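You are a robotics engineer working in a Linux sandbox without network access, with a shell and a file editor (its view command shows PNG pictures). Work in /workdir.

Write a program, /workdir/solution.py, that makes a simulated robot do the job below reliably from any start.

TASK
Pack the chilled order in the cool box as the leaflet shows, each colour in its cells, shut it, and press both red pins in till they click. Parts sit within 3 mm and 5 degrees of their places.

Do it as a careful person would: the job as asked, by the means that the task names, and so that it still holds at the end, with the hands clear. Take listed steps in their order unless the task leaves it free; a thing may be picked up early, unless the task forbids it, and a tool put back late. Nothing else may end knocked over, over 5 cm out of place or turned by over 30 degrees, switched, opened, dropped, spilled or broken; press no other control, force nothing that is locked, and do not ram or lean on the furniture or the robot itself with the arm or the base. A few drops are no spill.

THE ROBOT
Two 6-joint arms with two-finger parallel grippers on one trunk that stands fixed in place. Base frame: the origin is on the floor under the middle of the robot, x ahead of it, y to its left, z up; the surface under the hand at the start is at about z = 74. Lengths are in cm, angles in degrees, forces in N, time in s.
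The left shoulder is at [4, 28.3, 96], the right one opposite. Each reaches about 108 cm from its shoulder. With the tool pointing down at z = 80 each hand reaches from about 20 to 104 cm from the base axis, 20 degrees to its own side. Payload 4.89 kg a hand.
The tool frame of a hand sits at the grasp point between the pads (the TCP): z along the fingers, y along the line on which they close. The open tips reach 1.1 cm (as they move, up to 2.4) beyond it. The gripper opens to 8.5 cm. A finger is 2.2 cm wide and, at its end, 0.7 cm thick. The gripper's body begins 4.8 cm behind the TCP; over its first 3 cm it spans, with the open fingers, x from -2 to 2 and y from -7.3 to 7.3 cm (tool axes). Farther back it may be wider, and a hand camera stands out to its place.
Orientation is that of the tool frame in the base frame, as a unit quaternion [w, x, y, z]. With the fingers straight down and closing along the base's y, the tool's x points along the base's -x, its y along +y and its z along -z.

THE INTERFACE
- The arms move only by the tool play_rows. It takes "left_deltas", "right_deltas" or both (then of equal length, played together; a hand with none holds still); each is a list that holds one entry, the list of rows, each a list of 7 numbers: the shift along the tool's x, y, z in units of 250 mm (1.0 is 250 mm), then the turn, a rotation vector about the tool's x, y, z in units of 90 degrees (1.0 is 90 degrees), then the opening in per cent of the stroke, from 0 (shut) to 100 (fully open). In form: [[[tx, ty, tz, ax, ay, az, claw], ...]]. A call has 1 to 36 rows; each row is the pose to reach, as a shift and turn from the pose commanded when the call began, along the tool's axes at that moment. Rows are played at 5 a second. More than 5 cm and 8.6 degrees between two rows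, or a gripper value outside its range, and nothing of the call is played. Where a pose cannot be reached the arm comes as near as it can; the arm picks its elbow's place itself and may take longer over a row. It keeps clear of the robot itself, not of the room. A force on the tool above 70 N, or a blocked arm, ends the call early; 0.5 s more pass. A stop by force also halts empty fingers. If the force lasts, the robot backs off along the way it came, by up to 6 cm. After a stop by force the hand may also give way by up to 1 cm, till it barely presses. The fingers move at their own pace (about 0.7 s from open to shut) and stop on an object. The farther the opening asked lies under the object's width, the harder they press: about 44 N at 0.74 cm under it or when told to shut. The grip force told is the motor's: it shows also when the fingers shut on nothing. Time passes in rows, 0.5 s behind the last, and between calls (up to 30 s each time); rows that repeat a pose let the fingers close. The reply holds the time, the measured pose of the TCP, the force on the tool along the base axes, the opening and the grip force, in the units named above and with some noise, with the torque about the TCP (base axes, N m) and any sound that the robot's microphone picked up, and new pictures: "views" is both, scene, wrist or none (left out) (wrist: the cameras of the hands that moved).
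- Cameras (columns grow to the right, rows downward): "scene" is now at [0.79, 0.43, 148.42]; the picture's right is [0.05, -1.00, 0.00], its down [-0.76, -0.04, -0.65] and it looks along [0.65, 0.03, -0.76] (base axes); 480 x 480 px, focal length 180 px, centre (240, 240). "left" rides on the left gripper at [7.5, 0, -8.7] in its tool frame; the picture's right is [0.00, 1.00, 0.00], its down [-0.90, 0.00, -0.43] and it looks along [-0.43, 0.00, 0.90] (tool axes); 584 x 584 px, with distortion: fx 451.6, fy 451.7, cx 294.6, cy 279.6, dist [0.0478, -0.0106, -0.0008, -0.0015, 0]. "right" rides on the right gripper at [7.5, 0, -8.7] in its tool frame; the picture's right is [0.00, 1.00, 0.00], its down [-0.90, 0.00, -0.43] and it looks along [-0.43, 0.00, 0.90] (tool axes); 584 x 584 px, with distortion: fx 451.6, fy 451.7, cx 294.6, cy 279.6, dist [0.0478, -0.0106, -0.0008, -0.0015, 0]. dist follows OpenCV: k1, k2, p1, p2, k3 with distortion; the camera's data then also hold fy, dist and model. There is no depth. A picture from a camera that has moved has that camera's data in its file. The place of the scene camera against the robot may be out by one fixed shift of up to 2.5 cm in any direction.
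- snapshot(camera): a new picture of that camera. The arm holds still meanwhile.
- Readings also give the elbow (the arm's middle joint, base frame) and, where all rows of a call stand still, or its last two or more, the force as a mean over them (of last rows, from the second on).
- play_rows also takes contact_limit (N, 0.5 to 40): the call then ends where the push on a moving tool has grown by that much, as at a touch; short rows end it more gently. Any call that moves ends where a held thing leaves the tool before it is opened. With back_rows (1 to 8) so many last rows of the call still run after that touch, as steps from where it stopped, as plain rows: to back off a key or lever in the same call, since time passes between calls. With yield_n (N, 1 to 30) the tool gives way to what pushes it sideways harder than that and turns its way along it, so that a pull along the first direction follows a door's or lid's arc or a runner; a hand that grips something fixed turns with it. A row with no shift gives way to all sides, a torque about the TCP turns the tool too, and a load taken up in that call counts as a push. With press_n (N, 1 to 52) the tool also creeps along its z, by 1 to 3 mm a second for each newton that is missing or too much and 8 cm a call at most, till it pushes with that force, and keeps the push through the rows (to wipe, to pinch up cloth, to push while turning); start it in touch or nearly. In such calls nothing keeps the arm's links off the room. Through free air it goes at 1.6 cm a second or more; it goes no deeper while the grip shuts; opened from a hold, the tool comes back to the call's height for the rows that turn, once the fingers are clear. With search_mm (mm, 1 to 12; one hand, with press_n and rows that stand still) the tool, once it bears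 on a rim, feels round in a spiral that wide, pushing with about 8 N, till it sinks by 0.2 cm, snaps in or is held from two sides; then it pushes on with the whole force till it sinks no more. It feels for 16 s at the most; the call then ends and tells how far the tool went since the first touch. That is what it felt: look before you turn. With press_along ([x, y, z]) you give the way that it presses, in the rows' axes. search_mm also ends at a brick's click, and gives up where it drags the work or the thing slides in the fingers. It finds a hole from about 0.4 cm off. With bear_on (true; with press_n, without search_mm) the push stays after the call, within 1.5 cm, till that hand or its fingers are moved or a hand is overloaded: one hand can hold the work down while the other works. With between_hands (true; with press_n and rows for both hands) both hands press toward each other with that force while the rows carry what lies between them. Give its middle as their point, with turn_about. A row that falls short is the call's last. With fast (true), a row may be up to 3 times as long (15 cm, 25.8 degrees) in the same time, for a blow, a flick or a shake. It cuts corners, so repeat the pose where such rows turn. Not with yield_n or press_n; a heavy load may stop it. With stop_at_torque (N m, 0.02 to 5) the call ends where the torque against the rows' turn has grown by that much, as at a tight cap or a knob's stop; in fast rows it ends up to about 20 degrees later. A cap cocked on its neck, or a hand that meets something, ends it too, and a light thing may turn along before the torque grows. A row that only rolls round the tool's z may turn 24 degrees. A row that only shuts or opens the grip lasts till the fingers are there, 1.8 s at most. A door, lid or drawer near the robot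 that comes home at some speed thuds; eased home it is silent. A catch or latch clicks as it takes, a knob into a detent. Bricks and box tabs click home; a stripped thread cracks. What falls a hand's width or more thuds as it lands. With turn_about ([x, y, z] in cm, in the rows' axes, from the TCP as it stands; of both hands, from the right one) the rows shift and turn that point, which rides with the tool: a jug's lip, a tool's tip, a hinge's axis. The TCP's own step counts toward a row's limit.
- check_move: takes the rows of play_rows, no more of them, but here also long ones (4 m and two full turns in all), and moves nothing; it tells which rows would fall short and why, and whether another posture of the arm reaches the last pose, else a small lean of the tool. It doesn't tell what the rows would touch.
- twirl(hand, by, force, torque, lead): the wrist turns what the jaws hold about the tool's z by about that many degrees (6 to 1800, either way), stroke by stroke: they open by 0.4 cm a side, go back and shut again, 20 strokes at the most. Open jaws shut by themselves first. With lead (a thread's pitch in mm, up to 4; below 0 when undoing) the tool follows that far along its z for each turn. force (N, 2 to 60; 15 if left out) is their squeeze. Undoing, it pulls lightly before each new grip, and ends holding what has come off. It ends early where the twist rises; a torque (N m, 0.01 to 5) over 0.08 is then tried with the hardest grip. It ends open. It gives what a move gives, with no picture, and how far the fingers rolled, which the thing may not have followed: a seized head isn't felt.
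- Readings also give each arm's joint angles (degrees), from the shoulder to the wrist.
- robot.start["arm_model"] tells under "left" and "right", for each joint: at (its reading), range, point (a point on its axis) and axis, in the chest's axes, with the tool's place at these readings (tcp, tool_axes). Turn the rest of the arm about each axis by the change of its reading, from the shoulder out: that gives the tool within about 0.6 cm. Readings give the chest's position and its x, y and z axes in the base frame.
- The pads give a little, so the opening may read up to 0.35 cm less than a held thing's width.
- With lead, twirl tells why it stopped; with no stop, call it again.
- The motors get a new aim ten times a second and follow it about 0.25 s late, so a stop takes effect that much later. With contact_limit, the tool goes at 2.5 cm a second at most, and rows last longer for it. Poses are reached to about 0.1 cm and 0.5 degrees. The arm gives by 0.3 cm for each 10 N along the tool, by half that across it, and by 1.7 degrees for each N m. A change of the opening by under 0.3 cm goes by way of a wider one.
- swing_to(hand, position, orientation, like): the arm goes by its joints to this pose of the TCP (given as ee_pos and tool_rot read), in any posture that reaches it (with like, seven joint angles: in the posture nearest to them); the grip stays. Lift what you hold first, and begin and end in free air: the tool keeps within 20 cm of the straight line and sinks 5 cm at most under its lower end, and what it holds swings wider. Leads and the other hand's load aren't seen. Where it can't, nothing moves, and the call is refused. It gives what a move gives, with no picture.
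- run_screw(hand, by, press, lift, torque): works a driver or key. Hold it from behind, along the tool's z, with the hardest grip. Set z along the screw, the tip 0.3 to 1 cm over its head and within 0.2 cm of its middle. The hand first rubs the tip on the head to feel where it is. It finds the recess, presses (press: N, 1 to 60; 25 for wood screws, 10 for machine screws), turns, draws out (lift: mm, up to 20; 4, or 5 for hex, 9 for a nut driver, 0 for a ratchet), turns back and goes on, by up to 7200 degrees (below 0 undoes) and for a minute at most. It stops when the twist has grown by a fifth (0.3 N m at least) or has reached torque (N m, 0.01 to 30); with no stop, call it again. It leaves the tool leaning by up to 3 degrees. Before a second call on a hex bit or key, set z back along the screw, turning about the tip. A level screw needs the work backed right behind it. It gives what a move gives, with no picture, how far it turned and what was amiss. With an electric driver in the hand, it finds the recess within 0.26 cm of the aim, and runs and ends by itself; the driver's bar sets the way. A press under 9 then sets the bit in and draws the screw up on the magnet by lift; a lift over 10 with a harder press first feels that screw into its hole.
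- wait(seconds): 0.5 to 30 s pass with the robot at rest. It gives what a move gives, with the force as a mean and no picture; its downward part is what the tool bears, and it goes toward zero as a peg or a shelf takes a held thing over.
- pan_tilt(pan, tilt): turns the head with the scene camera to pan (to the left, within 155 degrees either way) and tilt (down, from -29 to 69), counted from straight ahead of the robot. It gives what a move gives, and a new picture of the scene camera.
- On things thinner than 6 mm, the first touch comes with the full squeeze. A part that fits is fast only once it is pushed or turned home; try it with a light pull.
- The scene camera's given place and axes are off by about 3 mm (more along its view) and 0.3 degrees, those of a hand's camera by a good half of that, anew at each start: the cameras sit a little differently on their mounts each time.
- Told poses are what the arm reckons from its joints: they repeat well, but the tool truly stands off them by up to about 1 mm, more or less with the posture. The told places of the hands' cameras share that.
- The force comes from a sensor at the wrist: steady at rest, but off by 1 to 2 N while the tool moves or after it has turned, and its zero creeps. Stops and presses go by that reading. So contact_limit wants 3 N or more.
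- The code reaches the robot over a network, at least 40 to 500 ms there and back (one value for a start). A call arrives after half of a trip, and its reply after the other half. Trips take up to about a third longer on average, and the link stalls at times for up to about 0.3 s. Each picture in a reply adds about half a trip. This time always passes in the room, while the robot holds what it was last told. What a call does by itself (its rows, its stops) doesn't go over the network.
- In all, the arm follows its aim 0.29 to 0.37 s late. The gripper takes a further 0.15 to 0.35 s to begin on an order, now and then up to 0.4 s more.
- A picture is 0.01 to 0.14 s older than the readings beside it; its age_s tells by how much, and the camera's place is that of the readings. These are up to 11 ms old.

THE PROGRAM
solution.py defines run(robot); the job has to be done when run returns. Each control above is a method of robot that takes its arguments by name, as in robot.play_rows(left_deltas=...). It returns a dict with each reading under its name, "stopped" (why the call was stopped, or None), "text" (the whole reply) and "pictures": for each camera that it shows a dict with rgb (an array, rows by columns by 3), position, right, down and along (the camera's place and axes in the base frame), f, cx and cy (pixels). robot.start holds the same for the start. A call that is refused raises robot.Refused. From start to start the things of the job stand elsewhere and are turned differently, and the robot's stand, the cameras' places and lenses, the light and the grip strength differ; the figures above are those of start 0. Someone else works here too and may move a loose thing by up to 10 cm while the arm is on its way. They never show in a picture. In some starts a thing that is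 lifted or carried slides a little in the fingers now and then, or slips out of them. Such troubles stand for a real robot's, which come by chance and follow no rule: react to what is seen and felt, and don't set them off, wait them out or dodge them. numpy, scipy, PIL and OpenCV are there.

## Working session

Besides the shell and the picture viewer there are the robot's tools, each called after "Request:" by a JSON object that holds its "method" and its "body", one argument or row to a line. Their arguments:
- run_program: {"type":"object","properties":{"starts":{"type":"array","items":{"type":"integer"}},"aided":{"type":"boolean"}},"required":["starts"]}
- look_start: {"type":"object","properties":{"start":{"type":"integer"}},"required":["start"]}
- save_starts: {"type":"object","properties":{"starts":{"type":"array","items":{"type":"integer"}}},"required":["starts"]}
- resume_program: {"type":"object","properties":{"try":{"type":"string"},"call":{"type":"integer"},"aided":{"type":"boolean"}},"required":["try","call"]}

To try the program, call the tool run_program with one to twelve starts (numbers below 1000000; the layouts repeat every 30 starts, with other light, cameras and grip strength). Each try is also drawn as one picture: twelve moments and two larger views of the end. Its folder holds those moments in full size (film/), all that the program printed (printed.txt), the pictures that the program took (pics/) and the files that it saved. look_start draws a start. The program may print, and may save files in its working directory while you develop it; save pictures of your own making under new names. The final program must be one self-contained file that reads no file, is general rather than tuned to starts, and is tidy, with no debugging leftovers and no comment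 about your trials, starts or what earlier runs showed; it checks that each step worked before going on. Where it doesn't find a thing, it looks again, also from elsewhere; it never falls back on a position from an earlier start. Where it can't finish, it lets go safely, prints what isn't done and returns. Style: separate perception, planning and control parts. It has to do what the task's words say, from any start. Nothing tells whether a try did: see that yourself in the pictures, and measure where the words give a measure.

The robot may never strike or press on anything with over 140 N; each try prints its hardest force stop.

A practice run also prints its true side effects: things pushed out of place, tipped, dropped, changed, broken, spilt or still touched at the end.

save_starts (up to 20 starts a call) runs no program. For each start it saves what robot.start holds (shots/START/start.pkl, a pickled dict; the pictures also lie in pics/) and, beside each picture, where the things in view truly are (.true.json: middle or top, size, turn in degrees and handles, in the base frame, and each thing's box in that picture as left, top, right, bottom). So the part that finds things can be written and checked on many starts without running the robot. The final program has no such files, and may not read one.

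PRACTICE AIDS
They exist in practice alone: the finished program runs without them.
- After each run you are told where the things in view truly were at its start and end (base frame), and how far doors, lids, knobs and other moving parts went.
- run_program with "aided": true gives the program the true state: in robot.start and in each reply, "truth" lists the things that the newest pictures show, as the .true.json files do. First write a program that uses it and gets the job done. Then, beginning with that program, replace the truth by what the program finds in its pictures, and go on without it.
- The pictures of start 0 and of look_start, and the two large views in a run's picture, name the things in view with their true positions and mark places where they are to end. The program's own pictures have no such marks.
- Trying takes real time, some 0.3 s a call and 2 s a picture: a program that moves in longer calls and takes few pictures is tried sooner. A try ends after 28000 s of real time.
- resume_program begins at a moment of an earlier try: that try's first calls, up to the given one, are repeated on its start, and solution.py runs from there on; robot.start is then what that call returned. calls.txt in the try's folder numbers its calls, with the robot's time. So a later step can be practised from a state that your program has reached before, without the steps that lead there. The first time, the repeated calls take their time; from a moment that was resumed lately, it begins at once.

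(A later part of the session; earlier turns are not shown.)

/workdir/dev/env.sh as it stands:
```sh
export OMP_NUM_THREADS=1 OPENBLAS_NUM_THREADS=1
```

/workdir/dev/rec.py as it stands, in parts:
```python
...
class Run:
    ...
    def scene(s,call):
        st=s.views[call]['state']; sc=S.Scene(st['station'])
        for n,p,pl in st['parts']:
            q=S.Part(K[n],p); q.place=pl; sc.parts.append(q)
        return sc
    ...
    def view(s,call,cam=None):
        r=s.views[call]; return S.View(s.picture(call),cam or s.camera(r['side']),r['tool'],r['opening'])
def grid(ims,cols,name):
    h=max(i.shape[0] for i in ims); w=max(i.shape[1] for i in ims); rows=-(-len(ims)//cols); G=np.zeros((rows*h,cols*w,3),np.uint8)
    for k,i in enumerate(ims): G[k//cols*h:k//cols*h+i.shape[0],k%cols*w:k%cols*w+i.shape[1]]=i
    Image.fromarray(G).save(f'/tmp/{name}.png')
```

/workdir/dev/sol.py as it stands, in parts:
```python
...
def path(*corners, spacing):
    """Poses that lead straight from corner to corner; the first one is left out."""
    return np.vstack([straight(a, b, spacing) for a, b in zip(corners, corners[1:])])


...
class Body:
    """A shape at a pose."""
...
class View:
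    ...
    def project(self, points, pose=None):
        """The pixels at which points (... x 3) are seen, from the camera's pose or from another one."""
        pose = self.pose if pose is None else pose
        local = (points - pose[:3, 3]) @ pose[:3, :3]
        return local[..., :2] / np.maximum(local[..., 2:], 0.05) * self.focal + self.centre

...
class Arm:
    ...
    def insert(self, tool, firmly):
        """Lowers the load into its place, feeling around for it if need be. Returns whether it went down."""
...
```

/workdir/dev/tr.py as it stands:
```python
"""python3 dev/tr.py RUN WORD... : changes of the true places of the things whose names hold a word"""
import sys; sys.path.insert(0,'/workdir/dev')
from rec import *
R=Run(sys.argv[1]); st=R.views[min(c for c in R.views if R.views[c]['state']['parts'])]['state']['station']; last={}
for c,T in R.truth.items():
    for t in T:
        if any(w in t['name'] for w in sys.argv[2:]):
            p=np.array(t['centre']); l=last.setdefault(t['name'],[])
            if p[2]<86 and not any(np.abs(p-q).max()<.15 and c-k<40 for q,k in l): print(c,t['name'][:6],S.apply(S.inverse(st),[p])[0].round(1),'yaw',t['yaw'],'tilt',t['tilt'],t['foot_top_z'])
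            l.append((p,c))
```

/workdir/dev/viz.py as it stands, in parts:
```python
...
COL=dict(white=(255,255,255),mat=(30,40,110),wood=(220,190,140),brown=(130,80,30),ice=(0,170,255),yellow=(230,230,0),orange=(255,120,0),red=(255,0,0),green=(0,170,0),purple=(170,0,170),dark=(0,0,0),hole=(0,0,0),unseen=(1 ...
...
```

```bash
cd /workdir && . dev/env.sh && cut -c1-200 runs/016_start5/log.txt | grep -v '   \.' | grep -v -e measure_ -e 'recover' -e 'place w' -e 'load foot' | sed 's/array//g; s/  */ /g' | head -120;  python3 dev/tr.py 016_start5 strip
```

```text
[24 79] update 21 views 52.5s missing [] gone [] new []
[24 79] pick brown strip right at[-19.03 8.45 77.62] tilt0 grip0 slant0/0 -> 1 [-2.1 0. 76.8]
[29 123] DROP brown strip [-11.83 5.78 86.52]
[31 126] {'stopped': None, 't': 126.3, 'heard': 'thud'}
[31 126] TROUBLE place it was let fall
[34 135] update_station q0.82 d(-0.03 0.03 0.00|0.0 0.0 0.1)
[34 135] update 3 views 0.3s missing ['brown strip'] gone [] new []
[42 159] update 11 views 4.4s missing [] gone [] new [('brown strip', ([-11.66, 5.65, 77.67]), 0)]
[42 159] pick brown strip right at[-14.02 8.5 77.61] tilt0 grip0 slant0/0 -> 1 [-2.1 0. 76.8]
[46 173] DROP brown strip [-13.93 8.48 82.7 ]
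[48 177] TROUBLE pick it was let fall
[52 185] update_station q0.78 d(-0.02 0.02 0.00|0.0 0.0 -0.1)
[52 185] update 3 views 0.2s missing [] gone [] new [('brown strip', ([-13.96, 8.45, 77.65]), 0)]
[52 185] pick brown strip left at[-13.96 8.45 77.65] tilt0 grip0 slant0/0 -> 1 [-2.1 0. 76.8]
[60 208] thread to [72.14 11.98 82.39] [-1. 0. 4.95]
[69 235] is_seated q0.97 d(-0.08 -0.01 0.03|-0.0 -0.1 -0.1)
[69 235] pick brown strip right at[-11.66 5.65 77.67] tilt0 slant0 roll-0 SNATCH w0.3+0.0 d1.0 False
[75 257] let_go 
[83 284] update 3 views 0.3s missing [] gone [] new [('brown strip', ([-35.97, -37.64, 74.17]), 90)]
[83 284] pick brown strip right at[-35.97 -37.64 74.17] tilt90 grip4 slant0/45 -> None [ -9.25 -12.02 105. ]
[88 307] hand_over [ 65. 0. 105.]
[99 348] insert to [55.28 20.54 80.66] from [55.32 20.56 83.74]
[103 357] pick brown strip right at[-19. 8.5 77.7] tilt0 grip0 slant8/8 -> 0 [ 2.1 0. 76.8]
[109 376] DROP brown strip [-8.69 5.78 86.77]
[111 380] TROUBLE place it was let fall
[114 387] update_station q0.78 d(-0.10 -0.07 0.00|0.0 0.0 -0.1)
[114 387] update 3 views 1.7s missing [] gone [] new [('brown strip', ([-11.49, 5.45, 76.24]), 83)]
[114 387] pick brown strip left at[-11.49 5.45 76.24] tilt83 slant45 roll45 SNATCH w0.3+0.2 d0.18 False
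[120 420] let_go 
[124 429] update_station q0.88 d(-0.14 -0.12 0.00|0.0 0.0 -0.1)
[124 429] update 3 views 1.5s missing [] gone [] new [('brown strip', ([-14.66, 6.53, 76.58]), 109)]
[124 429] pick brown strip right at[-14.66 6.53 76.58] tilt109 slant15 roll-15 SNATCH w5.0+0.0 d0.5 False
[130 452] let_go 
[139 483] update_station q0.73 d(0.02 0.04 0.00|0.0 0.0 0.7)
[139 483] update 3 views 0.3s missing [] gone [] new [('brown strip', ([-35.54, -35.69, 74.22]), 90)]
[139 483] shove brown strip right at[-35.54 -35.69 74.22] tilt90 slant0 roll0 SHOVE [ 1.01 -3.87 0. ]
[148 514] update_station q0.74 d(0.00 0.00 0.00|0.0 0.0 0.7)
[148 514] update 3 views 1.2s missing [] gone [] new [('brown strip', ([-35.44, -36.07, 74.22]), 90)]
[148 514] pick brown strip right at[-35.44 -36.07 74.22] tilt90 grip3 slant0/45 -> None [-19.09 -11.96 105. ]
[153 538] hand_over [ 55. 0. 105.]
[164 571] insert to [55.23 20.44 81.19] from [55.26 20.36 84.16]
[169 585] pick brown strip left at[-19. 8.5 77.7] tilt0 grip0 slant0/0 -> 0 [ 2.1 0. 76.8]
[174 596] DROP brown strip [-5.64 3.76 87.61]
[176 602] TROUBLE place it was let fall
[179 609] update_station q0.87 d(0.04 0.02 0.00|0.0 0.0 0.1)
[179 609] update 3 views 1.7s missing [] gone [] new [('brown strip', ([-1.59, 6.79, 75.35]), 90)]
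[179 609] TROUBLE next_move no hand can get at the brown strip
[182 630] update_station q0.85 d(0.03 0.04 0.00|0.0 0.0 0.1)
[182 630] update 3 views 1.6s missing [] gone [] new [('brown strip', ([-5.45, 0.55, 75.36]), 91)]
[182 630] TROUBLE next_move no hand can get at the brown strip
[185 655] update_station q0.85 d(0.03 0.04 0.00|0.0 0.0 0.1)
[185 655] update 3 views 1.5s missing [] gone [] new [('brown strip', ([-1.13, 6.57, 75.35]), 90)]
[185 655] TROUBLE next_move no hand can get at the brown strip
[188 681] update_station q0.82 d(0.04 0.07 0.00|0.0 0.0 0.1)
[188 681] update 3 views 1.3s missing [] gone [] new [('brown strip', ([ 4.99, 11.07, 77.78]), 178)]
[188 681] pick brown strip left at[ 4.99 11.07 77.78] tilt178 slant25 roll-15 SNATCH w0.3+0.3 d1.0 True
[189 690] TROUBLE pick the brown strip is not where it was
[189 690] GIVEUP brown strip the brown strip is not where it was
[189 690] pick yellow strip left at[-18.83 -7.95 77.69] tilt0 grip0 slant0/0 -> 0 [ 0. 2.1 76.8]
[194 704] DROP yellow strip [-14.67 -6.53 86.57]
[196 706] TROUBLE place it was let fall
[199 714] update_station q0.80 d(0.05 0.00 0.00|0.0 0.0 0.1)
[199 714] update 3 views 1.5s missing [] gone [] new [('yellow strip', ([-18.68, -8.03, 76.56]), 91)]
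[199 714] pick yellow strip left at[-13.82 -7.91 77.72] tilt0 grip0 slant0/0 -> 0 [ 0. 2.1 76.8]
[203 728] DROP yellow strip [-13.87 -7.95 85.09]
[205 732] TROUBLE pick it was let fall
[208 739] update_station q0.80 d(0.07 -0.01 0.00|0.0 0.0 0.1)
[208 739] update 3 views 1.8s missing [] gone [] new [('yellow strip', ([-11.55, -7.94, 77.15]), 73)]
[208 739] pick yellow strip right at[-18.68 -8.03 76.56] tilt91 grip1 slant1/45 -> None [-19.09 -11.96 105. ]
[214 764] hand_over [ 55. 0. 105.]
[225 798] insert to [55.25 3.94 80.61] from [55.26 3.94 83.6 ]
[230 811] pick yellow strip left at[-19. -8. 77.7] tilt0 grip0 slant0/0 -> 1 [-0. -2.1 76.8]
[237 828] thread to [74.21 9.83 82.76] [ 0.05 11.92 6.7 ]
[238 832] TROUBLE thread the left hand met something in its way
[241 840] insert to [55.1 3.96 81.09] from [55.13 3.95 84.08]
[249 863] update_station q0.79 d(0.06 0.19 0.00|0.0 0.0 0.1)
[249 863] update 3 views 0.1s missing [] gone [] new []
[249 863] pick yellow strip right at[-19.07 -8.17 77.7 ] tilt0 grip0 slant0/0 -> 1 [-0. -2.1 76.8]
[257 886] thread to [74.24 9.93 82.43] [-0.02 -7.72 6.7 ]
[269 922] thread to [74.22 9.93 82.42] [-0.02 -7.72 6.7 ]
[281 959] thread to [74.25 9.93 82.45] [-0.02 -7.72 6.7 ]
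[291 992] TROUBLE place the yellow strip did not go down into its place
[293 1000] insert to [55.14 4.12 80.79] from [55.16 4.08 83.83]
[301 1022] update_station q0.73 d(-0.02 0.01 0.00|0.0 0.0 0.2)
[301 1022] update 3 views 0.1s missing [] gone [] new []
[301 1022] pick yellow strip left at[-19. -8. 77.7] tilt0 grip0 slant15/15 -> 0 [ 0. 2.1 76.8]
[309 1046] thread to [73.85 14.24 82.4 ] [0.02 7.72 6.7 ]
[310 1049] TROUBLE thread the left hand met something in its way
[313 1058] insert to [55.19 4.51 80.79] from [55.19 4.42 83.82]
[321 1080] update_station q0.82 d(-0.07 0.03 0.00|0.0 0.0 -0.0)
[321 1080] update 3 views 0.1s missing [] gone [] new []
[321 1080] pick yellow strip right at[-19. -8. 77.7] tilt0 grip0 slant7/7 -> 0 [ 0. 2.1 76.8]
[329 1103] thread to [74.03 14.15 82.3 ] [ -0.03 -11.92 6.7 ]
[338 1131] thread to [74.05 14.14 82.29] [ -0.03 -11.92 6.7 ]
[347 1159] thread to [74. 14.13 82.27] [ -0.03 -11.92 6.7 ]
[354 1183] TROUBLE place the yellow strip did not go down into its place
[356 1191] insert to [55.14 4.33 80.66] from [55.15 4.34 83.67]
[364 1214] update_station q0.72 d(-0.01 0.03 0.00|0.0 0.0 0.1)
[364 1214] update 3 views 0.1s missing [] gone [] new []
[364 1214] pick yellow strip left at[-19. -8. 77.7] tilt0 grip0 slant7/7 -> 1 [-0. -2.1 76.8]
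[372 1238] thread to [74.4 9.99 82.37] [ 0.03 11.92 6.7 ]
[373 1243] TROUBLE thread the left hand met something in its way
[376 1251] insert to [55.17 3.93 80.92] from [55.21 3.93 83.89]
[384 1272] update_station q0.80 d(-0.05 -0.02 0.00|0.0 0.0 -0.1)
[384 1272] update 3 views 0.1s missing [] gone [] new []
[384 1272] pick yellow strip right at[-19. -8. 77.7] tilt0 grip0 slant0/0 -> 1 [-0. -2.1 76.8]
[392 1295] thread to [74.25 9.94 82.45] [-0.02 -7.72 6.7 ]
[404 1330] thread to [74.32 9.96 82.44] [-0.02 -7.72 6.7 ]
[416 1366] thread to [74.35 9.93 82.46] [-0.02 -7.72 6.7 ]
[426 1399] TROUBLE place the yellow strip did not go down into its place
[429 1407] insert to [55.14 4.13 81.29] from [55.18 4.1 84.36]
[437 1430] update_station q0.71 d(0.13 0.02 0.00|0.0 0.0 0.2)
[437 1430] update 3 views 0.1s missing [] gone [] new []
[437 1430] pick yellow strip left at[-19. -8. 77.7] tilt0 grip0 slant15/15 -> 0 [ 0. 2.1 76.8]
[445 1454] thread to [74.72 14.2 82.34] [0.02 7.72 6.7 ]
[446 1456] TROUBLE thread the left hand met something in its way
[449 1466] insert to [55.15 3.73 80.78] from [55.08 3.64 83.73]
[457 1488] update_station q0.83 d(-0.05 0.01 0.00|0.0 0.0 -0.0)
[457 1488] update 3 views 0.1s missing [] gone [] new []
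[457 1488] pick yellow strip left at[-19. -8. 77.7] tilt0 grip0 slant15/15 -> 0 [ 0. 2.1 76.8]
2 brown  [-14.    8.5  77.7] yaw -90.0 tilt 0 [75.2, 80.2]
2 yellow [-14.   -8.   77.7] yaw -90.0 tilt 0 [75.2, 80.2]
2 brown  [-19.    8.5  77.7] yaw -90.0 tilt 0 [75.2, 80.2]
2 yellow [-19.   -8.   77.7] yaw -90.0 tilt 0 [75.2, 80.2]
32 brown  [-11.7   5.6  77.7] yaw -90.0 tilt 0 [75.2, 80.2]
69 brown  [-2.2 -0.1 79.3] yaw -90.0 tilt 0 [76.8, 81.8]
81 brown  [-36.  -37.7  74.1] yaw 166.0 tilt 90 [74.0, 74.3]
105 brown  [-19.    8.4  77.7] yaw -90.0 tilt 0 [75.2, 80.2]
112 brown  [-11.6   5.5  76.1] yaw -85.0 tilt 76 [75.2, 77.0]
122 brown  [-14.7   6.5  76.5] yaw -81.0 tilt 110 [75.2, 77.9]
137 brown  [-35.7 -35.8  74.1] yaw -165.0 tilt 90 [74.0, 74.3]
146 brown  [-35.6 -36.2  74.1] yaw -165.0 tilt 90 [74.0, 74.3]
170 brown  [-19.    8.7  77.7] yaw 90.0 tilt 0 [75.2, 80.2]
177 brown  [-6.   2.9 82.6] yaw 93.0 tilt 37 [76.6, 88.5]
197 yellow [-18.8  -8.1  76.5] yaw -92.0 tilt 90 [76.4, 76.7]
206 yellow [-11.7  -8.   77.2] yaw -90.0 tilt 73 [76.3, 78.0]
231 yellow [-19.   -8.2  77.7] yaw 90.0 tilt 0 [75.2, 80.2]
240 brown  [-5.3  2.5 82.1] yaw 112.0 tilt 48 [76.6, 87.5]
247 yellow [-19.   -7.8  77.7] yaw 90.0 tilt 0 [75.2, 80.2]
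268 brown  [-4.3  3.3 81.8] yaw 90.0 tilt 57 [76.6, 87.1]
299 yellow [-19.   -7.7  77.7] yaw 90.0 tilt 0 [75.2, 80.2]
319 yellow [-19.   -7.5  77.7] yaw 90.0 tilt 0 [75.2, 80.2]
375 brown  [-4.2  3.2 82. ] yaw 89.0 tilt 54 [77.0, 87.0]
382 yellow [-19.   -7.7  77.7] yaw 90.0 tilt 0 [75.2, 80.2]
435 yellow [-19.   -7.8  77.7] yaw 90.0 tilt 0 [75.2, 80.2]
448 brown  [-4.3  3.1 81.8] yaw 90.0 tilt 56 [76.7, 86.9]
473 yellow [-19.   -8.   77.7] yaw 90.0 tilt 0 [75.2, 80.2]
494 yellow [-14.   -7.7  77.7] yaw -90.0 tilt 0 [75.2, 80.2]
501 yellow [-11.1  -6.3  77.7] yaw -106.0 tilt 0 [75.2, 80.2]
514 yellow [-35.6 -37.3  74.1] yaw -179.0 tilt 90 [74.0, 74.3]
539 yellow [-14.   -8.1  77.7] yaw -90.0 tilt 0 [75.2, 80.2]
546 yellow [-3.7 -6.  83.3] yaw -116.0 tilt 95 [81.5, 85.1]
580 yellow [-14.   -7.9  77.7] yaw -90.0 tilt 0 [75.2, 80.2]
597 brown  [-2.1  0.1 79.5] yaw -90.0 tilt 2 [76.8, 82.2]
628 yellow [-14.   -7.6  77.7] yaw -90.0 tilt 0 [75.2, 80.2]
648 yellow [-14.   -8.   77.7] yaw -90.0 tilt 0 [75.2, 80.2]
681 brown  [-2.2  0.1 79.5] yaw -90.0 tilt 2 [76.8, 82.2]
700 yellow [-14.   -7.8  77.7] yaw -90.0 tilt 0 [75.2, 80.2]
```

```bash
cd /workdir && . dev/env.sh && cut -c1-200 runs/016_start8/log.txt | grep -v '   \.' | grep -v -e measure_ -e 'recover' -e 'place w' -e 'load foot' -e update_station -e 'insert to' -e hand_over | sed 's/array//g; s/  */ /g' | head -150;  python3 dev/tr.py 016_start8 strip carrot | tail -n +8
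```

```text
[24 89] update 21 views 14.3s missing [] gone [] new []
[24 89] pick brown strip left at[-18.99 8.45 77.65] tilt0 grip0 slant0/0 -> 1 [-2.1 -0. 76.8]
[30 123] DROP brown strip [-3.51 1.02 87.15]
[32 130] TROUBLE place it was let fall
[35 138] update 3 views 4.0s missing ['brown strip'] gone [] new []
[44 171] update 11 views 19.5s missing ['brown strip'] gone [] new []
[53 216] update 19 views 20.4s missing ['brown strip'] gone [] new []
[62 265] update 27 views 26.9s missing ['brown strip'] gone [] new []
[71 321] update 35 views 37.5s missing ['brown strip'] gone [] new []
[71 321] pick brown strip left at[-13.99 8.47 77.62] tilt0 grip0 slant15/15 -> 1 [-2.1 -0. 76.8]
[75 363] DROP brown strip [-13.97 8.51 86.14]
[77 367] {'stopped': None, 't': 367.4, 'heard': 'thud'}
[77 367] TROUBLE pick it was let fall
[80 376] update 3 views 7.8s missing ['brown strip'] gone [] new [('brown strip', ([-12.41, 8.46, 78.1 ]), 44)]
[89 411] update 11 views 7.6s missing [] gone [] new [('brown strip', ([-1.18, 0.47, 77.64]), 0)]
[89 411] pick brown strip right at[-12.41 8.46 78.1 ] tilt44 grip3 slant46/45 -> None [-29.24 -12.04 114.98]
[110 500] pick brown strip left at[-19. 8.5 77.7] tilt0 grip0 slant0/0 -> 0 [ 2.1 0. 76.8]
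[117 518] thread to [86.4 12.02 82.5 ] [ 1. -0. 4.95]
[126 549] is_seated q0.98 d(0.05 0.07 0.04|-0.8 -0.2 -0.0)
[126 549] pick brown strip left at[-1.18 0.47 77.64] tilt0 slant0 roll-0 SNATCH w0.3+0.0 d1.0 False
[127 559] TROUBLE pick the brown strip is not where it was
[130 568] update 3 views 3.8s missing [] gone [] new [('brown strip', ([-1.16, 1.61, 79.44]), 83)]
[130 568] pick brown strip left at[-1.16 1.61 79.44] tilt83 slant7 roll7 SNATCH w5.0+0.0 d0.18 False
[135 592] let_go 
[144 623] update 3 views 0.3s missing [] gone [] new [('brown strip', ([-37.06, -16.8 , 74.17]), 90)]
[144 623] pick brown strip left at[-37.06 -16.8 74.17] tilt90 grip3 slant0/45 -> None [-39.24 -12.05 104.98]
[165 718] pick brown strip left at[-19. 8.5 77.7] tilt0 grip0 slant0/0 -> 1 [-2.1 -0. 76.8]
[171 740] DROP brown strip [-3.66 1.13 87.17]
[174 752] TROUBLE place it was let fall
[177 760] update 3 views 2.8s missing ['brown strip'] gone [] new []
[186 791] update 11 views 13.9s missing ['brown strip'] gone [] new []
[195 831] update 19 views 16.2s missing ['brown strip'] gone [] new []
[204 875] update 27 views 22.7s missing ['brown strip'] gone [] new []
[213 926] update 35 views 30.3s missing ['brown strip'] gone [] new []
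[213 926] TROUBLE next_move the brown strip is not to be found
[216 965] update 3 views 0.2s missing ['brown strip'] gone [] new []
[225 994] update 11 views 17.1s missing ['brown strip'] gone [] new []
[234 1037] update 19 views 7.1s missing [] gone [] new [('brown strip', ([-1.93, 8.27, 75.33]), 90)]
[234 1037] TROUBLE next_move no hand can get at the brown strip
[237 1066] update 3 views 4.0s missing [] gone [] new [('brown strip', ([-2.66, 2. , 75.31]), 90)]
[237 1066] TROUBLE next_move no hand can get at the brown strip
[240 1088] update 3 views 0.2s missing ['brown strip'] gone [] new []
[249 1117] update 11 views 18.1s missing ['brown strip'] gone [] new []
[258 1161] update 19 views 19.5s missing ['brown strip'] gone [] new []
[267 1208] update 27 views 31.1s missing ['brown strip'] gone [] new []
[276 1264] update 35 views 31.3s missing ['brown strip'] gone [] new []
[276 1264] TROUBLE next_move the brown strip is not to be found
[279 1303] update 3 views 0.4s missing [] gone [] new [('brown strip', ([-5.32, 1.7 , 75.33]), 90)]
[279 1303] TROUBLE next_move no hand can get at the brown strip
[282 1323] update 3 views 0.7s missing [] gone [] new [('brown strip', ([-27.76, 5.67, 83.66]), 106)]
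[282 1323] shove brown strip right at[-27.76 5.67 83.66] tilt106 slant0 roll-0 SHOVE [-0.07 -4. 0. ]
[284 1342] TROUBLE shove the brown strip is not where it was
[288 1356] update 3 views 10.4s missing ['brown strip'] gone [] new []
[296 1389] update 11 views 16.2s missing [] gone [] new [('brown strip', ([-2.61, 6.9 , 75.33]), 90)]
[296 1389] TROUBLE next_move no hand can get at the brown strip
[296 1389] GIVEUP brown strip no hand can get at the brown strip
[296 1389] pick yellow strip left at[-18.99 -8.02 77.68] tilt0 grip0 slant0/0 -> 0 [ 0. 2.1 76.8]
[302 1435] DROP yellow strip [-16.22 -7.22 86.52]
[304 1438] TROUBLE place it was let fall
[307 1447] update 3 views 0.4s missing [] gone [] new [('yellow strip', ([-16.13, -7.04, 77.66]), 0)]
[307 1447] pick yellow strip left at[-16.13 -7.04 77.66] tilt0 grip0 slant0/0 -> 0 [ 0. 2.1 76.8]
[311 1460] DROP yellow strip [-16.14 -7. 83.89]
[313 1464] TROUBLE pick it was let fall
[316 1473] update 3 views 0.5s missing [] gone [] new [('yellow strip', ([-16.3 , -7.06, 77.68]), 0)]
[316 1473] pick yellow strip left at[-16.3 -7.06 77.68] tilt0 grip0 slant0/0 -> 1 [ 0. -2.1 76.8]
[323 1496] thread to [84.23 9.88 82.71] [ 0.01 11.92 6.7 ]
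[335 1540] thread to [84.19 9.93 82.73] [ 0.01 11.92 6.7 ]
[347 1584] thread to [84.21 9.95 82.71] [ 0.01 11.92 6.7 ]
[357 1625] TROUBLE place the yellow strip did not go down into its place
[367 1657] update 3 views 0.1s missing [] gone [] new []
[367 1657] pick yellow strip right at[-19. -8. 77.7] tilt0 grip0 slant15/15 -> 1 [ 0. -2.1 76.8]
[375 1685] thread to [83.76 9.99 82.41] [-0.01 -7.72 6.7 ]
[387 1728] thread to [83.86 9.92 82.34] [-0.01 -7.72 6.7 ]
[399 1767] thread to [83.86 9.94 82.26] [-0.01 -7.72 6.7 ]
[409 1803] TROUBLE place the yellow strip did not go down into its place
[418 1831] update 3 views 0.1s missing [] gone [] new []
[418 1831] pick yellow strip left at[-19. -8. 77.7] tilt0 grip0 slant0/0 -> 0 [ 0. 2.1 76.8]
[426 1859] thread to [84.25 14.11 82.44] [0.01 7.72 6.7 ]
[435 1889] thread to [84.25 14.12 82.46] [0.01 7.72 6.7 ]
[444 1919] thread to [84.25 14.12 82.46] [0.01 7.72 6.7 ]
[450 1944] TROUBLE place the left arm fell short
[460 1974] update 3 views 0.1s missing [] gone [] new []
[460 1974] pick yellow strip left at[-13.99 -8.01 77.69] tilt0 grip0 slant0/0 -> 1 [ 0. -2.1 76.8]
[467 1997] thread to [84.25 9.92 82.47] [ 0.01 11.92 6.7 ]
[472 2015] thread to [84.25 9.92 82.48] [ 0.01 11.92 6.7 ]
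[477 2033] thread to [84.26 9.93 82.48] [ 0.01 11.92 6.7 ]
[480 2046] TROUBLE place the yellow strip did not go down into its place
[489 2074] update 3 views 0.2s missing [] gone [] new []
[489 2074] pick yellow strip right at[-14. -8. 77.7] tilt0 grip0 slant15/15 -> 1 [ 0. -2.1 76.8]
[495 2095] TROUBLE pick the yellow strip slipped out of the fingers
[499 2105] update 3 views 0.2s missing [] gone [] new [('yellow strip', ([-13.96, -8.12, 77.68]), 0)]
[499 2105] pick yellow strip left at[-13.96 -8.12 77.68] tilt0 grip0 slant8/8 -> 0 [ 0. 2.1 76.8]
[507 2132] thread to [84.06 14.12 83.08] [0.01 7.72 6.7 ]
[512 2148] thread to [84.06 14.13 83.07] [0.01 7.72 6.7 ]
[517 2164] thread to [84.06 14.13 83.06] [0.01 7.72 6.7 ]
[520 2176] TROUBLE place the yellow strip did not go down into its place
[531 2212] update 3 views 0.2s missing [] gone [] new []
[531 2212] pick yellow strip left at[-19. -8. 77.7] tilt0 grip0 slant15/15 -> 1 [ 0. -2.1 76.8]
[537 2231] TROUBLE place the yellow strip slipped out of the fingers
[540 2241] update 3 views 1.8s missing [] gone [] new [('yellow strip', ([-16.57, -7.91, 76.55]), 90)]
[540 2241] pick yellow strip right at[-14. -8. 77.7] tilt0 grip0 slant15/15 -> 1 [ 0. -2.1 76.8]
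[548 2272] thread to [83.86 9.92 82.43] [-0.01 -7.72 6.7 ]
[553 2288] thread to [83.86 9.93 82.44] [-0.01 -7.72 6.7 ]
[558 2304] thread to [83.86 9.94 82.44] [-0.01 -7.72 6.7 ]
[561 2315] TROUBLE place the yellow strip did not go down into its place
[561 2315] GIVEUP yellow strip the yellow strip did not go down into its place
[561 2315] TROUBLE move_aside there is no place to set the yellow strip down
[561 2315] let_go 
[567 2338] TROUBLE next_move the yellow strip is not to be found
[570 2348] update 3 views 0.2s missing ['yellow strip'] gone [] new []
[578 2371] update 11 views 0.9s missing [] gone [] new [('yellow strip', ([-37.73, -22.3 , 74.15]), 90)]
[578 2371] pick yellow strip right at[-37.73 -22.3 74.15] tilt90 grip3 slant0/45 -> None [-39.24 -12.05 104.98]
[591 2426] TROUBLE move_aside there is no place to set the yellow strip down
[591 2426] TROUBLE move_aside there is no place to set the yellow strip down
[591 2426] let_go 
[601 2461] update 3 views 0.4s missing [] gone [] new [('yellow strip', ([-37.38, -18.3 , 74.12]), 90)]
[601 2461] pick yellow strip left at[-37.38 -18.3 74.12] tilt90 slant0 roll0 SNATCH w5.0+0.0 d0.18 False
[606 2486] let_go 
[615 2514] update 3 views 0.4s missing [] gone [] new [('yellow strip', ([-38.51, -20.26, 74.14]), 90)]
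[615 2514] pick yellow strip left at[-38.51 -20.26 74.14] tilt90 slant0 roll-0 SNATCH w5.0+0.0 d0.18 False
[620 2537] let_go 
[629 2564] update 3 views 0.3s missing [] gone [] new [('yellow strip', ([-38.35, -20.27, 74.15]), 90)]
[629 2564] shove yellow strip right at[-38.35 -20.27 74.15] tilt90 slant0 roll0 SHOVE [-3.86 1.04 0. ]
[639 2607] update 3 views 0.4s missing [] gone [] new [('yellow strip', ([-41.12, -19.47, 74.1 ]), 90)]
[639 2607] pick yellow strip left at[-41.12 -19.47 74.1 ] tilt90 slant0 roll-0 SNATCH w5.0+0.0 d0.18 False
[645 2638] let_go 
[654 2666] update 3 views 0.4s missing [] gone [] new [('yellow strip', ([-38.41, -20.11, 74.1 ]), 90)]
[654 2666] pick yellow strip left at[-38.41 -20.11 74.1 ] tilt90 slant0 roll-0 SNATCH w5.0+0.0 d0.18 False
[656 2677] TROUBLE pick the yellow strip is not where it was
[660 2690] update 3 views 0.4s missing [] gone [] new [('yellow strip', ([-42.41, -23.68, 74.13]), 90)]
[660 2690] pick yellow strip right at[-42.41 -23.68 74.13] tilt90 slant0 roll0 SNATCH w5.0+0.0 d0.18 False
[666 2718] let_go 
[675 2748] update 3 views 0.4s missing [] gone [] new [('yellow strip', ([-38.37, -20.14, 74.08]), 90)]
[675 2748] shove yellow strip left at[-38.37 -20.14 74.08] tilt90 slant0 roll-0 SHOVE [-4. 0.03 0. ]
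[685 2792] update 3 views 0.4s missing [] gone [] new [('yellow strip', ([-41.82, -20.37, 74.15]), 90)]
[685 2792] pick yellow strip right at[-41.82 -20.37 74.15] tilt90 grip3 slant0/45 -> None [-19.24 -12.03 104.98]
[699 2850] TROUBLE move_aside there is no place to set the yellow strip down
[699 2850] GIVEUP yellow strip there is no place to set the yellow strip down
[699 2850] TROUBLE move_aside there is no place to set the yellow strip down
[699 2850] let_go 
[707 2878] END
33 brown  [-3.8  1.1 82. ] yaw -90.0 tilt 28 [76.7, 87.3]
78 brown  [-12.4   8.5  78.1] yaw -90.0 tilt 43 [76.2, 80.1]
111 brown  [-19.    8.5  77.7] yaw -90.0 tilt 0 [75.2, 80.2]
116 brown  [-1.2  1.6 79.8] yaw -93.0 tilt 91 [76.8, 82.8]
126 brown  [ 2.2 -0.  79.3] yaw -90.0 tilt 0 [76.8, 81.8]
142 brown  [-37.  -16.7  74.1] yaw -29.0 tilt 90 [74.0, 74.3]
167 brown  [-19.    8.5  77.7] yaw -90.0 tilt 0 [75.2, 80.2]
175 brown  [-3.8  0.8 81.7] yaw 76.0 tilt 28 [76.7, 86.7]
305 yellow [-16.1  -7.   77.7] yaw -79.0 tilt 0 [75.2, 80.2]
334 brown  [-3.6  1.  79.6] yaw 90.0 tilt 90 [76.8, 82.5]
346 brown  [ 2.1  0.1 79.5] yaw -90.0 tilt 2 [76.8, 82.2]
365 yellow [-18.9  -8.   77.7] yaw 90.0 tilt 0 [75.2, 80.2]
386 brown  [ 2.   0.2 80.6] yaw -91.0 tilt 6 [77.4, 83.8]
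386 brown  [-3.8  1.6 81. ] yaw 89.0 tilt 89 [78.7, 83.3]
398 brown  [ 2.2 -1.3 80.7] yaw -91.0 tilt 7 [77.5, 84.0]
398 brown  [-3.5 -0.  81.1] yaw 89.0 tilt 89 [78.8, 83.3]
416 yellow [-18.9  -8.   77.7] yaw 90.0 tilt 0 [75.2, 80.2]
434 brown  [ 2.  -1.5 80.7] yaw -92.0 tilt 7 [77.5, 84.0]
434 brown  [-3.7 -0.2 81.1] yaw 88.0 tilt 89 [78.9, 83.3]
443 brown  [ 2.2 -2.2 80.7] yaw -90.0 tilt 7 [77.4, 84.0]
443 brown  [-3.4 -1.2 80.9] yaw 90.0 tilt 90 [78.8, 83.1]
452 brown  [ 2.3 -8.9 81.4] yaw -89.0 tilt 11 [77.7, 85.0]
452 brown  [-3.3 -7.8 81.5] yaw 91.0 tilt 90 [79.8, 83.3]
452 carrot [  4.5 -24.7  77. ] yaw 22.0 tilt 90 [75.0, 79.0]
529 yellow [-13.9  -7.7  77.7] yaw 90.0 tilt 0 [75.2, 80.2]
537 yellow [-16.5  -7.8  76.5] yaw 90.0 tilt 90 [76.4, 76.7]
552 brown  [ 2.1 -8.5 81.3] yaw -87.0 tilt 10 [77.7, 84.9]
552 brown  [-3.5 -7.7 81.5] yaw 93.0 tilt 90 [79.7, 83.4]
568 yellow [-37.7 -22.2  74.1] yaw 14.0 tilt 90 [74.0, 74.3]
599 yellow [-37.3 -18.2  74.1] yaw 150.0 tilt 90 [74.0, 74.3]
613 yellow [-38.5 -20.1  74.1] yaw 135.0 tilt 90 [74.0, 74.3]
627 yellow [-38.3 -20.2  74.1] yaw 135.0 tilt 90 [74.0, 74.3]
637 yellow [-41.  -19.5  74.1] yaw 135.0 tilt 90 [74.0, 74.3]
652 yellow [-38.3 -20.   74.1] yaw 135.0 tilt 90 [74.0, 74.3]
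656 yellow [-42.3 -23.7  74.1] yaw 140.0 tilt 90 [74.0, 74.3]
683 yellow [-41.8 -20.4  74.1] yaw -150.0 tilt 90 [74.0, 74.3]
```

```bash
cd /workdir && . dev/env.sh && cut -c1-200 runs/016_start11/log.txt | grep -v '   \.' | grep -v -e measure_ -e 'recover' -e 'place w' -e 'load foot' -e update_station -e 'insert to' -e hand_over | sed 's/array//g; s/  */ /g' | head -150;  python3 dev/tr.py 016_start11 strip | tail -n +5
```

```text
[24 80] update 21 views 18.4s missing [] gone [] new []
[24 80] pick brown strip right at[-18.95 8.5 77.62] tilt0 grip0 slant0/0 -> 1 [-2.1 -0. 76.8]
[29 113] DROP brown strip [-3.7 1.1 86.95]
[31 119] TROUBLE place it was let fall
[34 127] update 3 views 4.0s missing ['brown strip'] gone [] new []
[42 152] update 11 views 11.5s missing ['brown strip'] gone [] new []
[51 188] update 19 views 15.2s missing ['brown strip'] gone [] new []
[60 228] update 27 views 28.4s missing ['brown strip'] gone [] new []
[69 281] update 35 views 42.6s missing ['brown strip'] gone [] new []
[69 281] pick brown strip right at[-13.97 8.5 77.67] tilt0 grip0 slant0/0 -> 1 [-2.1 -0. 76.8]
[74 327] DROP brown strip [-14.01 8.33 81.59]
[76 330] TROUBLE pick it was let fall
[80 340] update 3 views 4.9s missing ['brown strip'] gone [] new [('brown strip', ([-14. , 8.47, 77.62]), 0)]
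[88 364] update 11 views 11.8s missing ['brown strip'] gone [] new []
[97 398] update 19 views 28.8s missing [] gone [] new [('brown strip', ([ 4.3 , 2.64, 75.35]), 90)]
[97 398] pick brown strip left at[-14. 8.47 77.62] tilt0 grip0 slant0/0 -> 1 [-2.1 -0. 76.8]
[104 446] thread to [67.22 -3.01 82.54] [-1. 0. 4.95]
[113 471] thread to [67.25 -2.91 82.37] [-1. 0. 4.95]
[118 483] thread to [67.22 -3.07 82.78] [-1. 0. 4.95]
[121 492] TROUBLE place the brown strip did not go down into its place
[126 516] {'stopped': 'stopped in row 3 (left hand): it sank and bears again, or is held from two sides; the commanded pose is now the measured one', 't': 516.3, 'the left tool went since the first to
[136 544] update 3 views 0.1s missing [] gone [] new []
[136 544] pick brown strip right at[-19. 8.5 77.7] tilt0 grip0 slant0/0 -> 0 [ 2.1 -0. 76.8]
[144 568] thread to [71.42 -3.05 82.39] [ 1. -0. 4.95]
[153 596] is_seated q0.98 d(0.05 0.05 0.05|0.5 -0.0 -0.3)
[153 596] TROUBLE next_move no hand can get at the brown strip
[156 613] update 3 views 1.6s missing [] gone [] new [('brown strip', ([-1.15, 1.42, 79.77]), 92)]
[156 613] pick brown strip right at[-1.15 1.42 79.77] tilt92 grip3 slant3/49 -> None [-24.31 2.96 105. ]
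[176 681] pick brown strip right at[-19. 8.5 77.7] tilt0 grip0 slant0/0 -> 1 [-2.1 -0. 76.8]
[182 700] DROP brown strip [-7.75 3.64 86.83]
[184 705] TROUBLE place it was let fall
[187 713] update 3 views 1.6s missing [] gone [] new [('brown strip', ([-11.89, 3.47, 76.12]), 75)]
[187 713] pick brown strip right at[-11.89 3.47 76.12] tilt75 slant30 roll-30 SNATCH w0.3+0.6 d0.5 False
[192 733] TROUBLE pick the brown strip slipped out of the fingers
[196 743] update 3 views 1.6s missing [] gone [] new [('brown strip', ([-11.39, 3.32, 76.04]), 77)]
[196 743] pick brown strip left at[-11.39 3.32 76.04] tilt77 slant45 roll45 SNATCH w0.3+0.3 d0.5 False
[202 772] let_go 
[211 796] update 3 views 1.2s missing [] gone [] new [('brown strip', ([-35.4 , 14.11, 74.18]), 90)]
[211 796] shove brown strip left at[-35.4 14.11 74.18] tilt90 slant0 roll0 SHOVE [-0.04 4. 0. ]
[223 835] GIVEUP brown strip the left arm has no free way
[223 835] pick yellow strip left at[-18.96 -8. 77.65] tilt0 grip0 slant0/0 -> 0 [ 0. 2.1 76.8]
[228 850] DROP yellow strip [-0.73 1.55 86.02]
[230 857] TROUBLE place it was let fall
[233 864] update 3 views 1.4s missing [] gone [] new [('yellow strip', ([-0.61, 3.99, 82.56]), 92)]
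[233 864] pick yellow strip left at[-0.61 3.99 82.56] tilt92 grip3 slant12/45 -> None [-14.31 2.96 105. ]
[253 935] pick yellow strip left at[-19. -8. 77.7] tilt0 grip0 slant0/0 -> 0 [ 0. 2.1 76.8]
[258 951] DROP yellow strip [-18.95 -7.87 82.77]
[260 955] TROUBLE pick it was let fall
[264 963] update 3 views 0.2s missing [] gone [] new [('yellow strip', ([-19.01, -8.05, 77.71]), 0)]
[264 963] pick yellow strip left at[-13.98 -7.98 77.69] tilt0 grip0 slant0/0 -> 1 [ 0. -2.1 76.8]
[271 983] thread to [69.38 -4.96 82.4 ] [ 0. 11.92 6.7 ]
[280 1017] is_seated q0.99 d(0.07 0.07 0.04|0.1 0.6 -0.1)
[280 1017] pick yellow strip left at[-19.01 -8.05 77.71] tilt0 grip0 slant8/7 -> 0 [ 0. 2.1 76.8]
[285 1032] DROP yellow strip [-16.07 -7.19 90.68]
[287 1037] TROUBLE place it was let fall
[290 1044] update 3 views 1.6s missing [] gone [] new [('yellow strip', ([-13.85, -8.75, 76.54]), 89)]
[290 1044] pick yellow strip right at[-13.85 -8.75 76.54] tilt89 grip4 slant1/45 -> None [-14.31 2.96 105. ]
[312 1140] pick yellow strip left at[-19. -8. 77.7] tilt0 grip0 slant7/7 -> 0 [ 0. 2.1 76.8]
[317 1157] DROP yellow strip [-8.75 -4.62 89.36]
[320 1168] TROUBLE place it was let fall
[323 1177] update 3 views 1.6s missing [] gone [] new [('yellow strip', ([-19.95, -3.17, 76.35]), 113)]
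[323 1177] pick yellow strip left at[-19.95 -3.17 76.35] tilt113 grip3 slant33/49 -> None [-24.31 2.96 105. ]
[344 1256] pick yellow strip left at[-19. -8. 77.7] tilt0 grip0 slant0/0 -> 0 [ 0. 2.1 76.8]
[352 1281] thread to [69.3 -0.85 82.39] [0. 7.72 6.7 ]
[361 1313] is_seated q1.00 d(-0.06 -0.02 0.05|-0.4 0.3 0.2)
[362 1317] END
32 brown  [-3.7  1.1 82. ] yaw -90.0 tilt 28 [76.7, 87.3]
103 brown  [-1.1  1.5 79.8] yaw -93.0 tilt 91 [76.8, 82.8]
112 brown  [-1.2  1.7 79.8] yaw -93.0 tilt 91 [76.8, 82.8]
134 brown  [-19.    8.9  77.7] yaw -90.0 tilt 0 [75.2, 80.2]
153 brown  [ 2.1  0.1 79.3] yaw -90.0 tilt 0 [76.8, 81.8]
178 brown  [-19.    8.4  77.7] yaw -90.0 tilt 0 [75.2, 80.2]
185 brown  [-11.9   3.5  76.2] yaw -85.0 tilt 75 [75.2, 77.1]
194 brown  [-11.4   3.3  76.1] yaw -85.0 tilt 76 [75.2, 77.0]
209 brown  [-35.4  14.1  74.1] yaw -29.0 tilt 90 [74.0, 74.3]
218 brown  [-35.3  16.6  74.1] yaw -29.0 tilt 90 [74.0, 74.3]
231 yellow [-0.7  4.  82.6] yaw -9.0 tilt 92 [81.1, 84.0]
280 yellow [-0.  -2.  79.3] yaw 0.0 tilt 0 [76.8, 81.8]
288 yellow [-13.9  -8.7  76.5] yaw -123.0 tilt 90 [76.4, 76.7]
297 brown  [ 2.4  0.1 79.9] yaw -90.0 tilt 6 [77.4, 82.4]
297 yellow [ 0.3 -2.  80.1] yaw 0.0 tilt 5 [77.0, 83.1]
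321 yellow [-20.   -3.2  76.4] yaw -4.0 tilt 113 [75.1, 77.7]
346 yellow [-19.   -7.9  77.7] yaw -90.0 tilt 0 [75.2, 80.2]
361 yellow [-0.1  2.1 79.3] yaw 0.0 tilt 0 [76.8, 81.8]
```

```bash
cd /workdir && . dev/env.sh && cat > /tmp/c.py <<'E'
import sys; sys.path.insert(0,'/workdir/dev')
from rec import *
import viz
viz.COL['ground']=(60,60,60)
ims=[]
for run,calls in (('016_start8',(33,34,35)),('016_start5',(177,178,179))):
    R=Run(run); A=[];B=[]
    for c in calls:
        v=R.view(c); sc=R.scene(c); box=S.Body(S.BOX,sc.station); p=v.project(box.middle)
        im=(255*(v.image.clip(0,255)/255.)**.7).astype(np.uint8); L=np.array([COL[t] for t in S.TONES],np.uint8)[v.labels]
        A.append(cv2.getRectSubPix(im,(400,330),tuple(map(float,p)))[::-1,::-1]); B.append(cv2.getRectSubPix(L,(400,330),tuple(map(float,p)))[::-1,::-1])
    ims+=A+B
grid(ims,3,'x')
E
python3 /tmp/c.py
```

```text
(no output)
```

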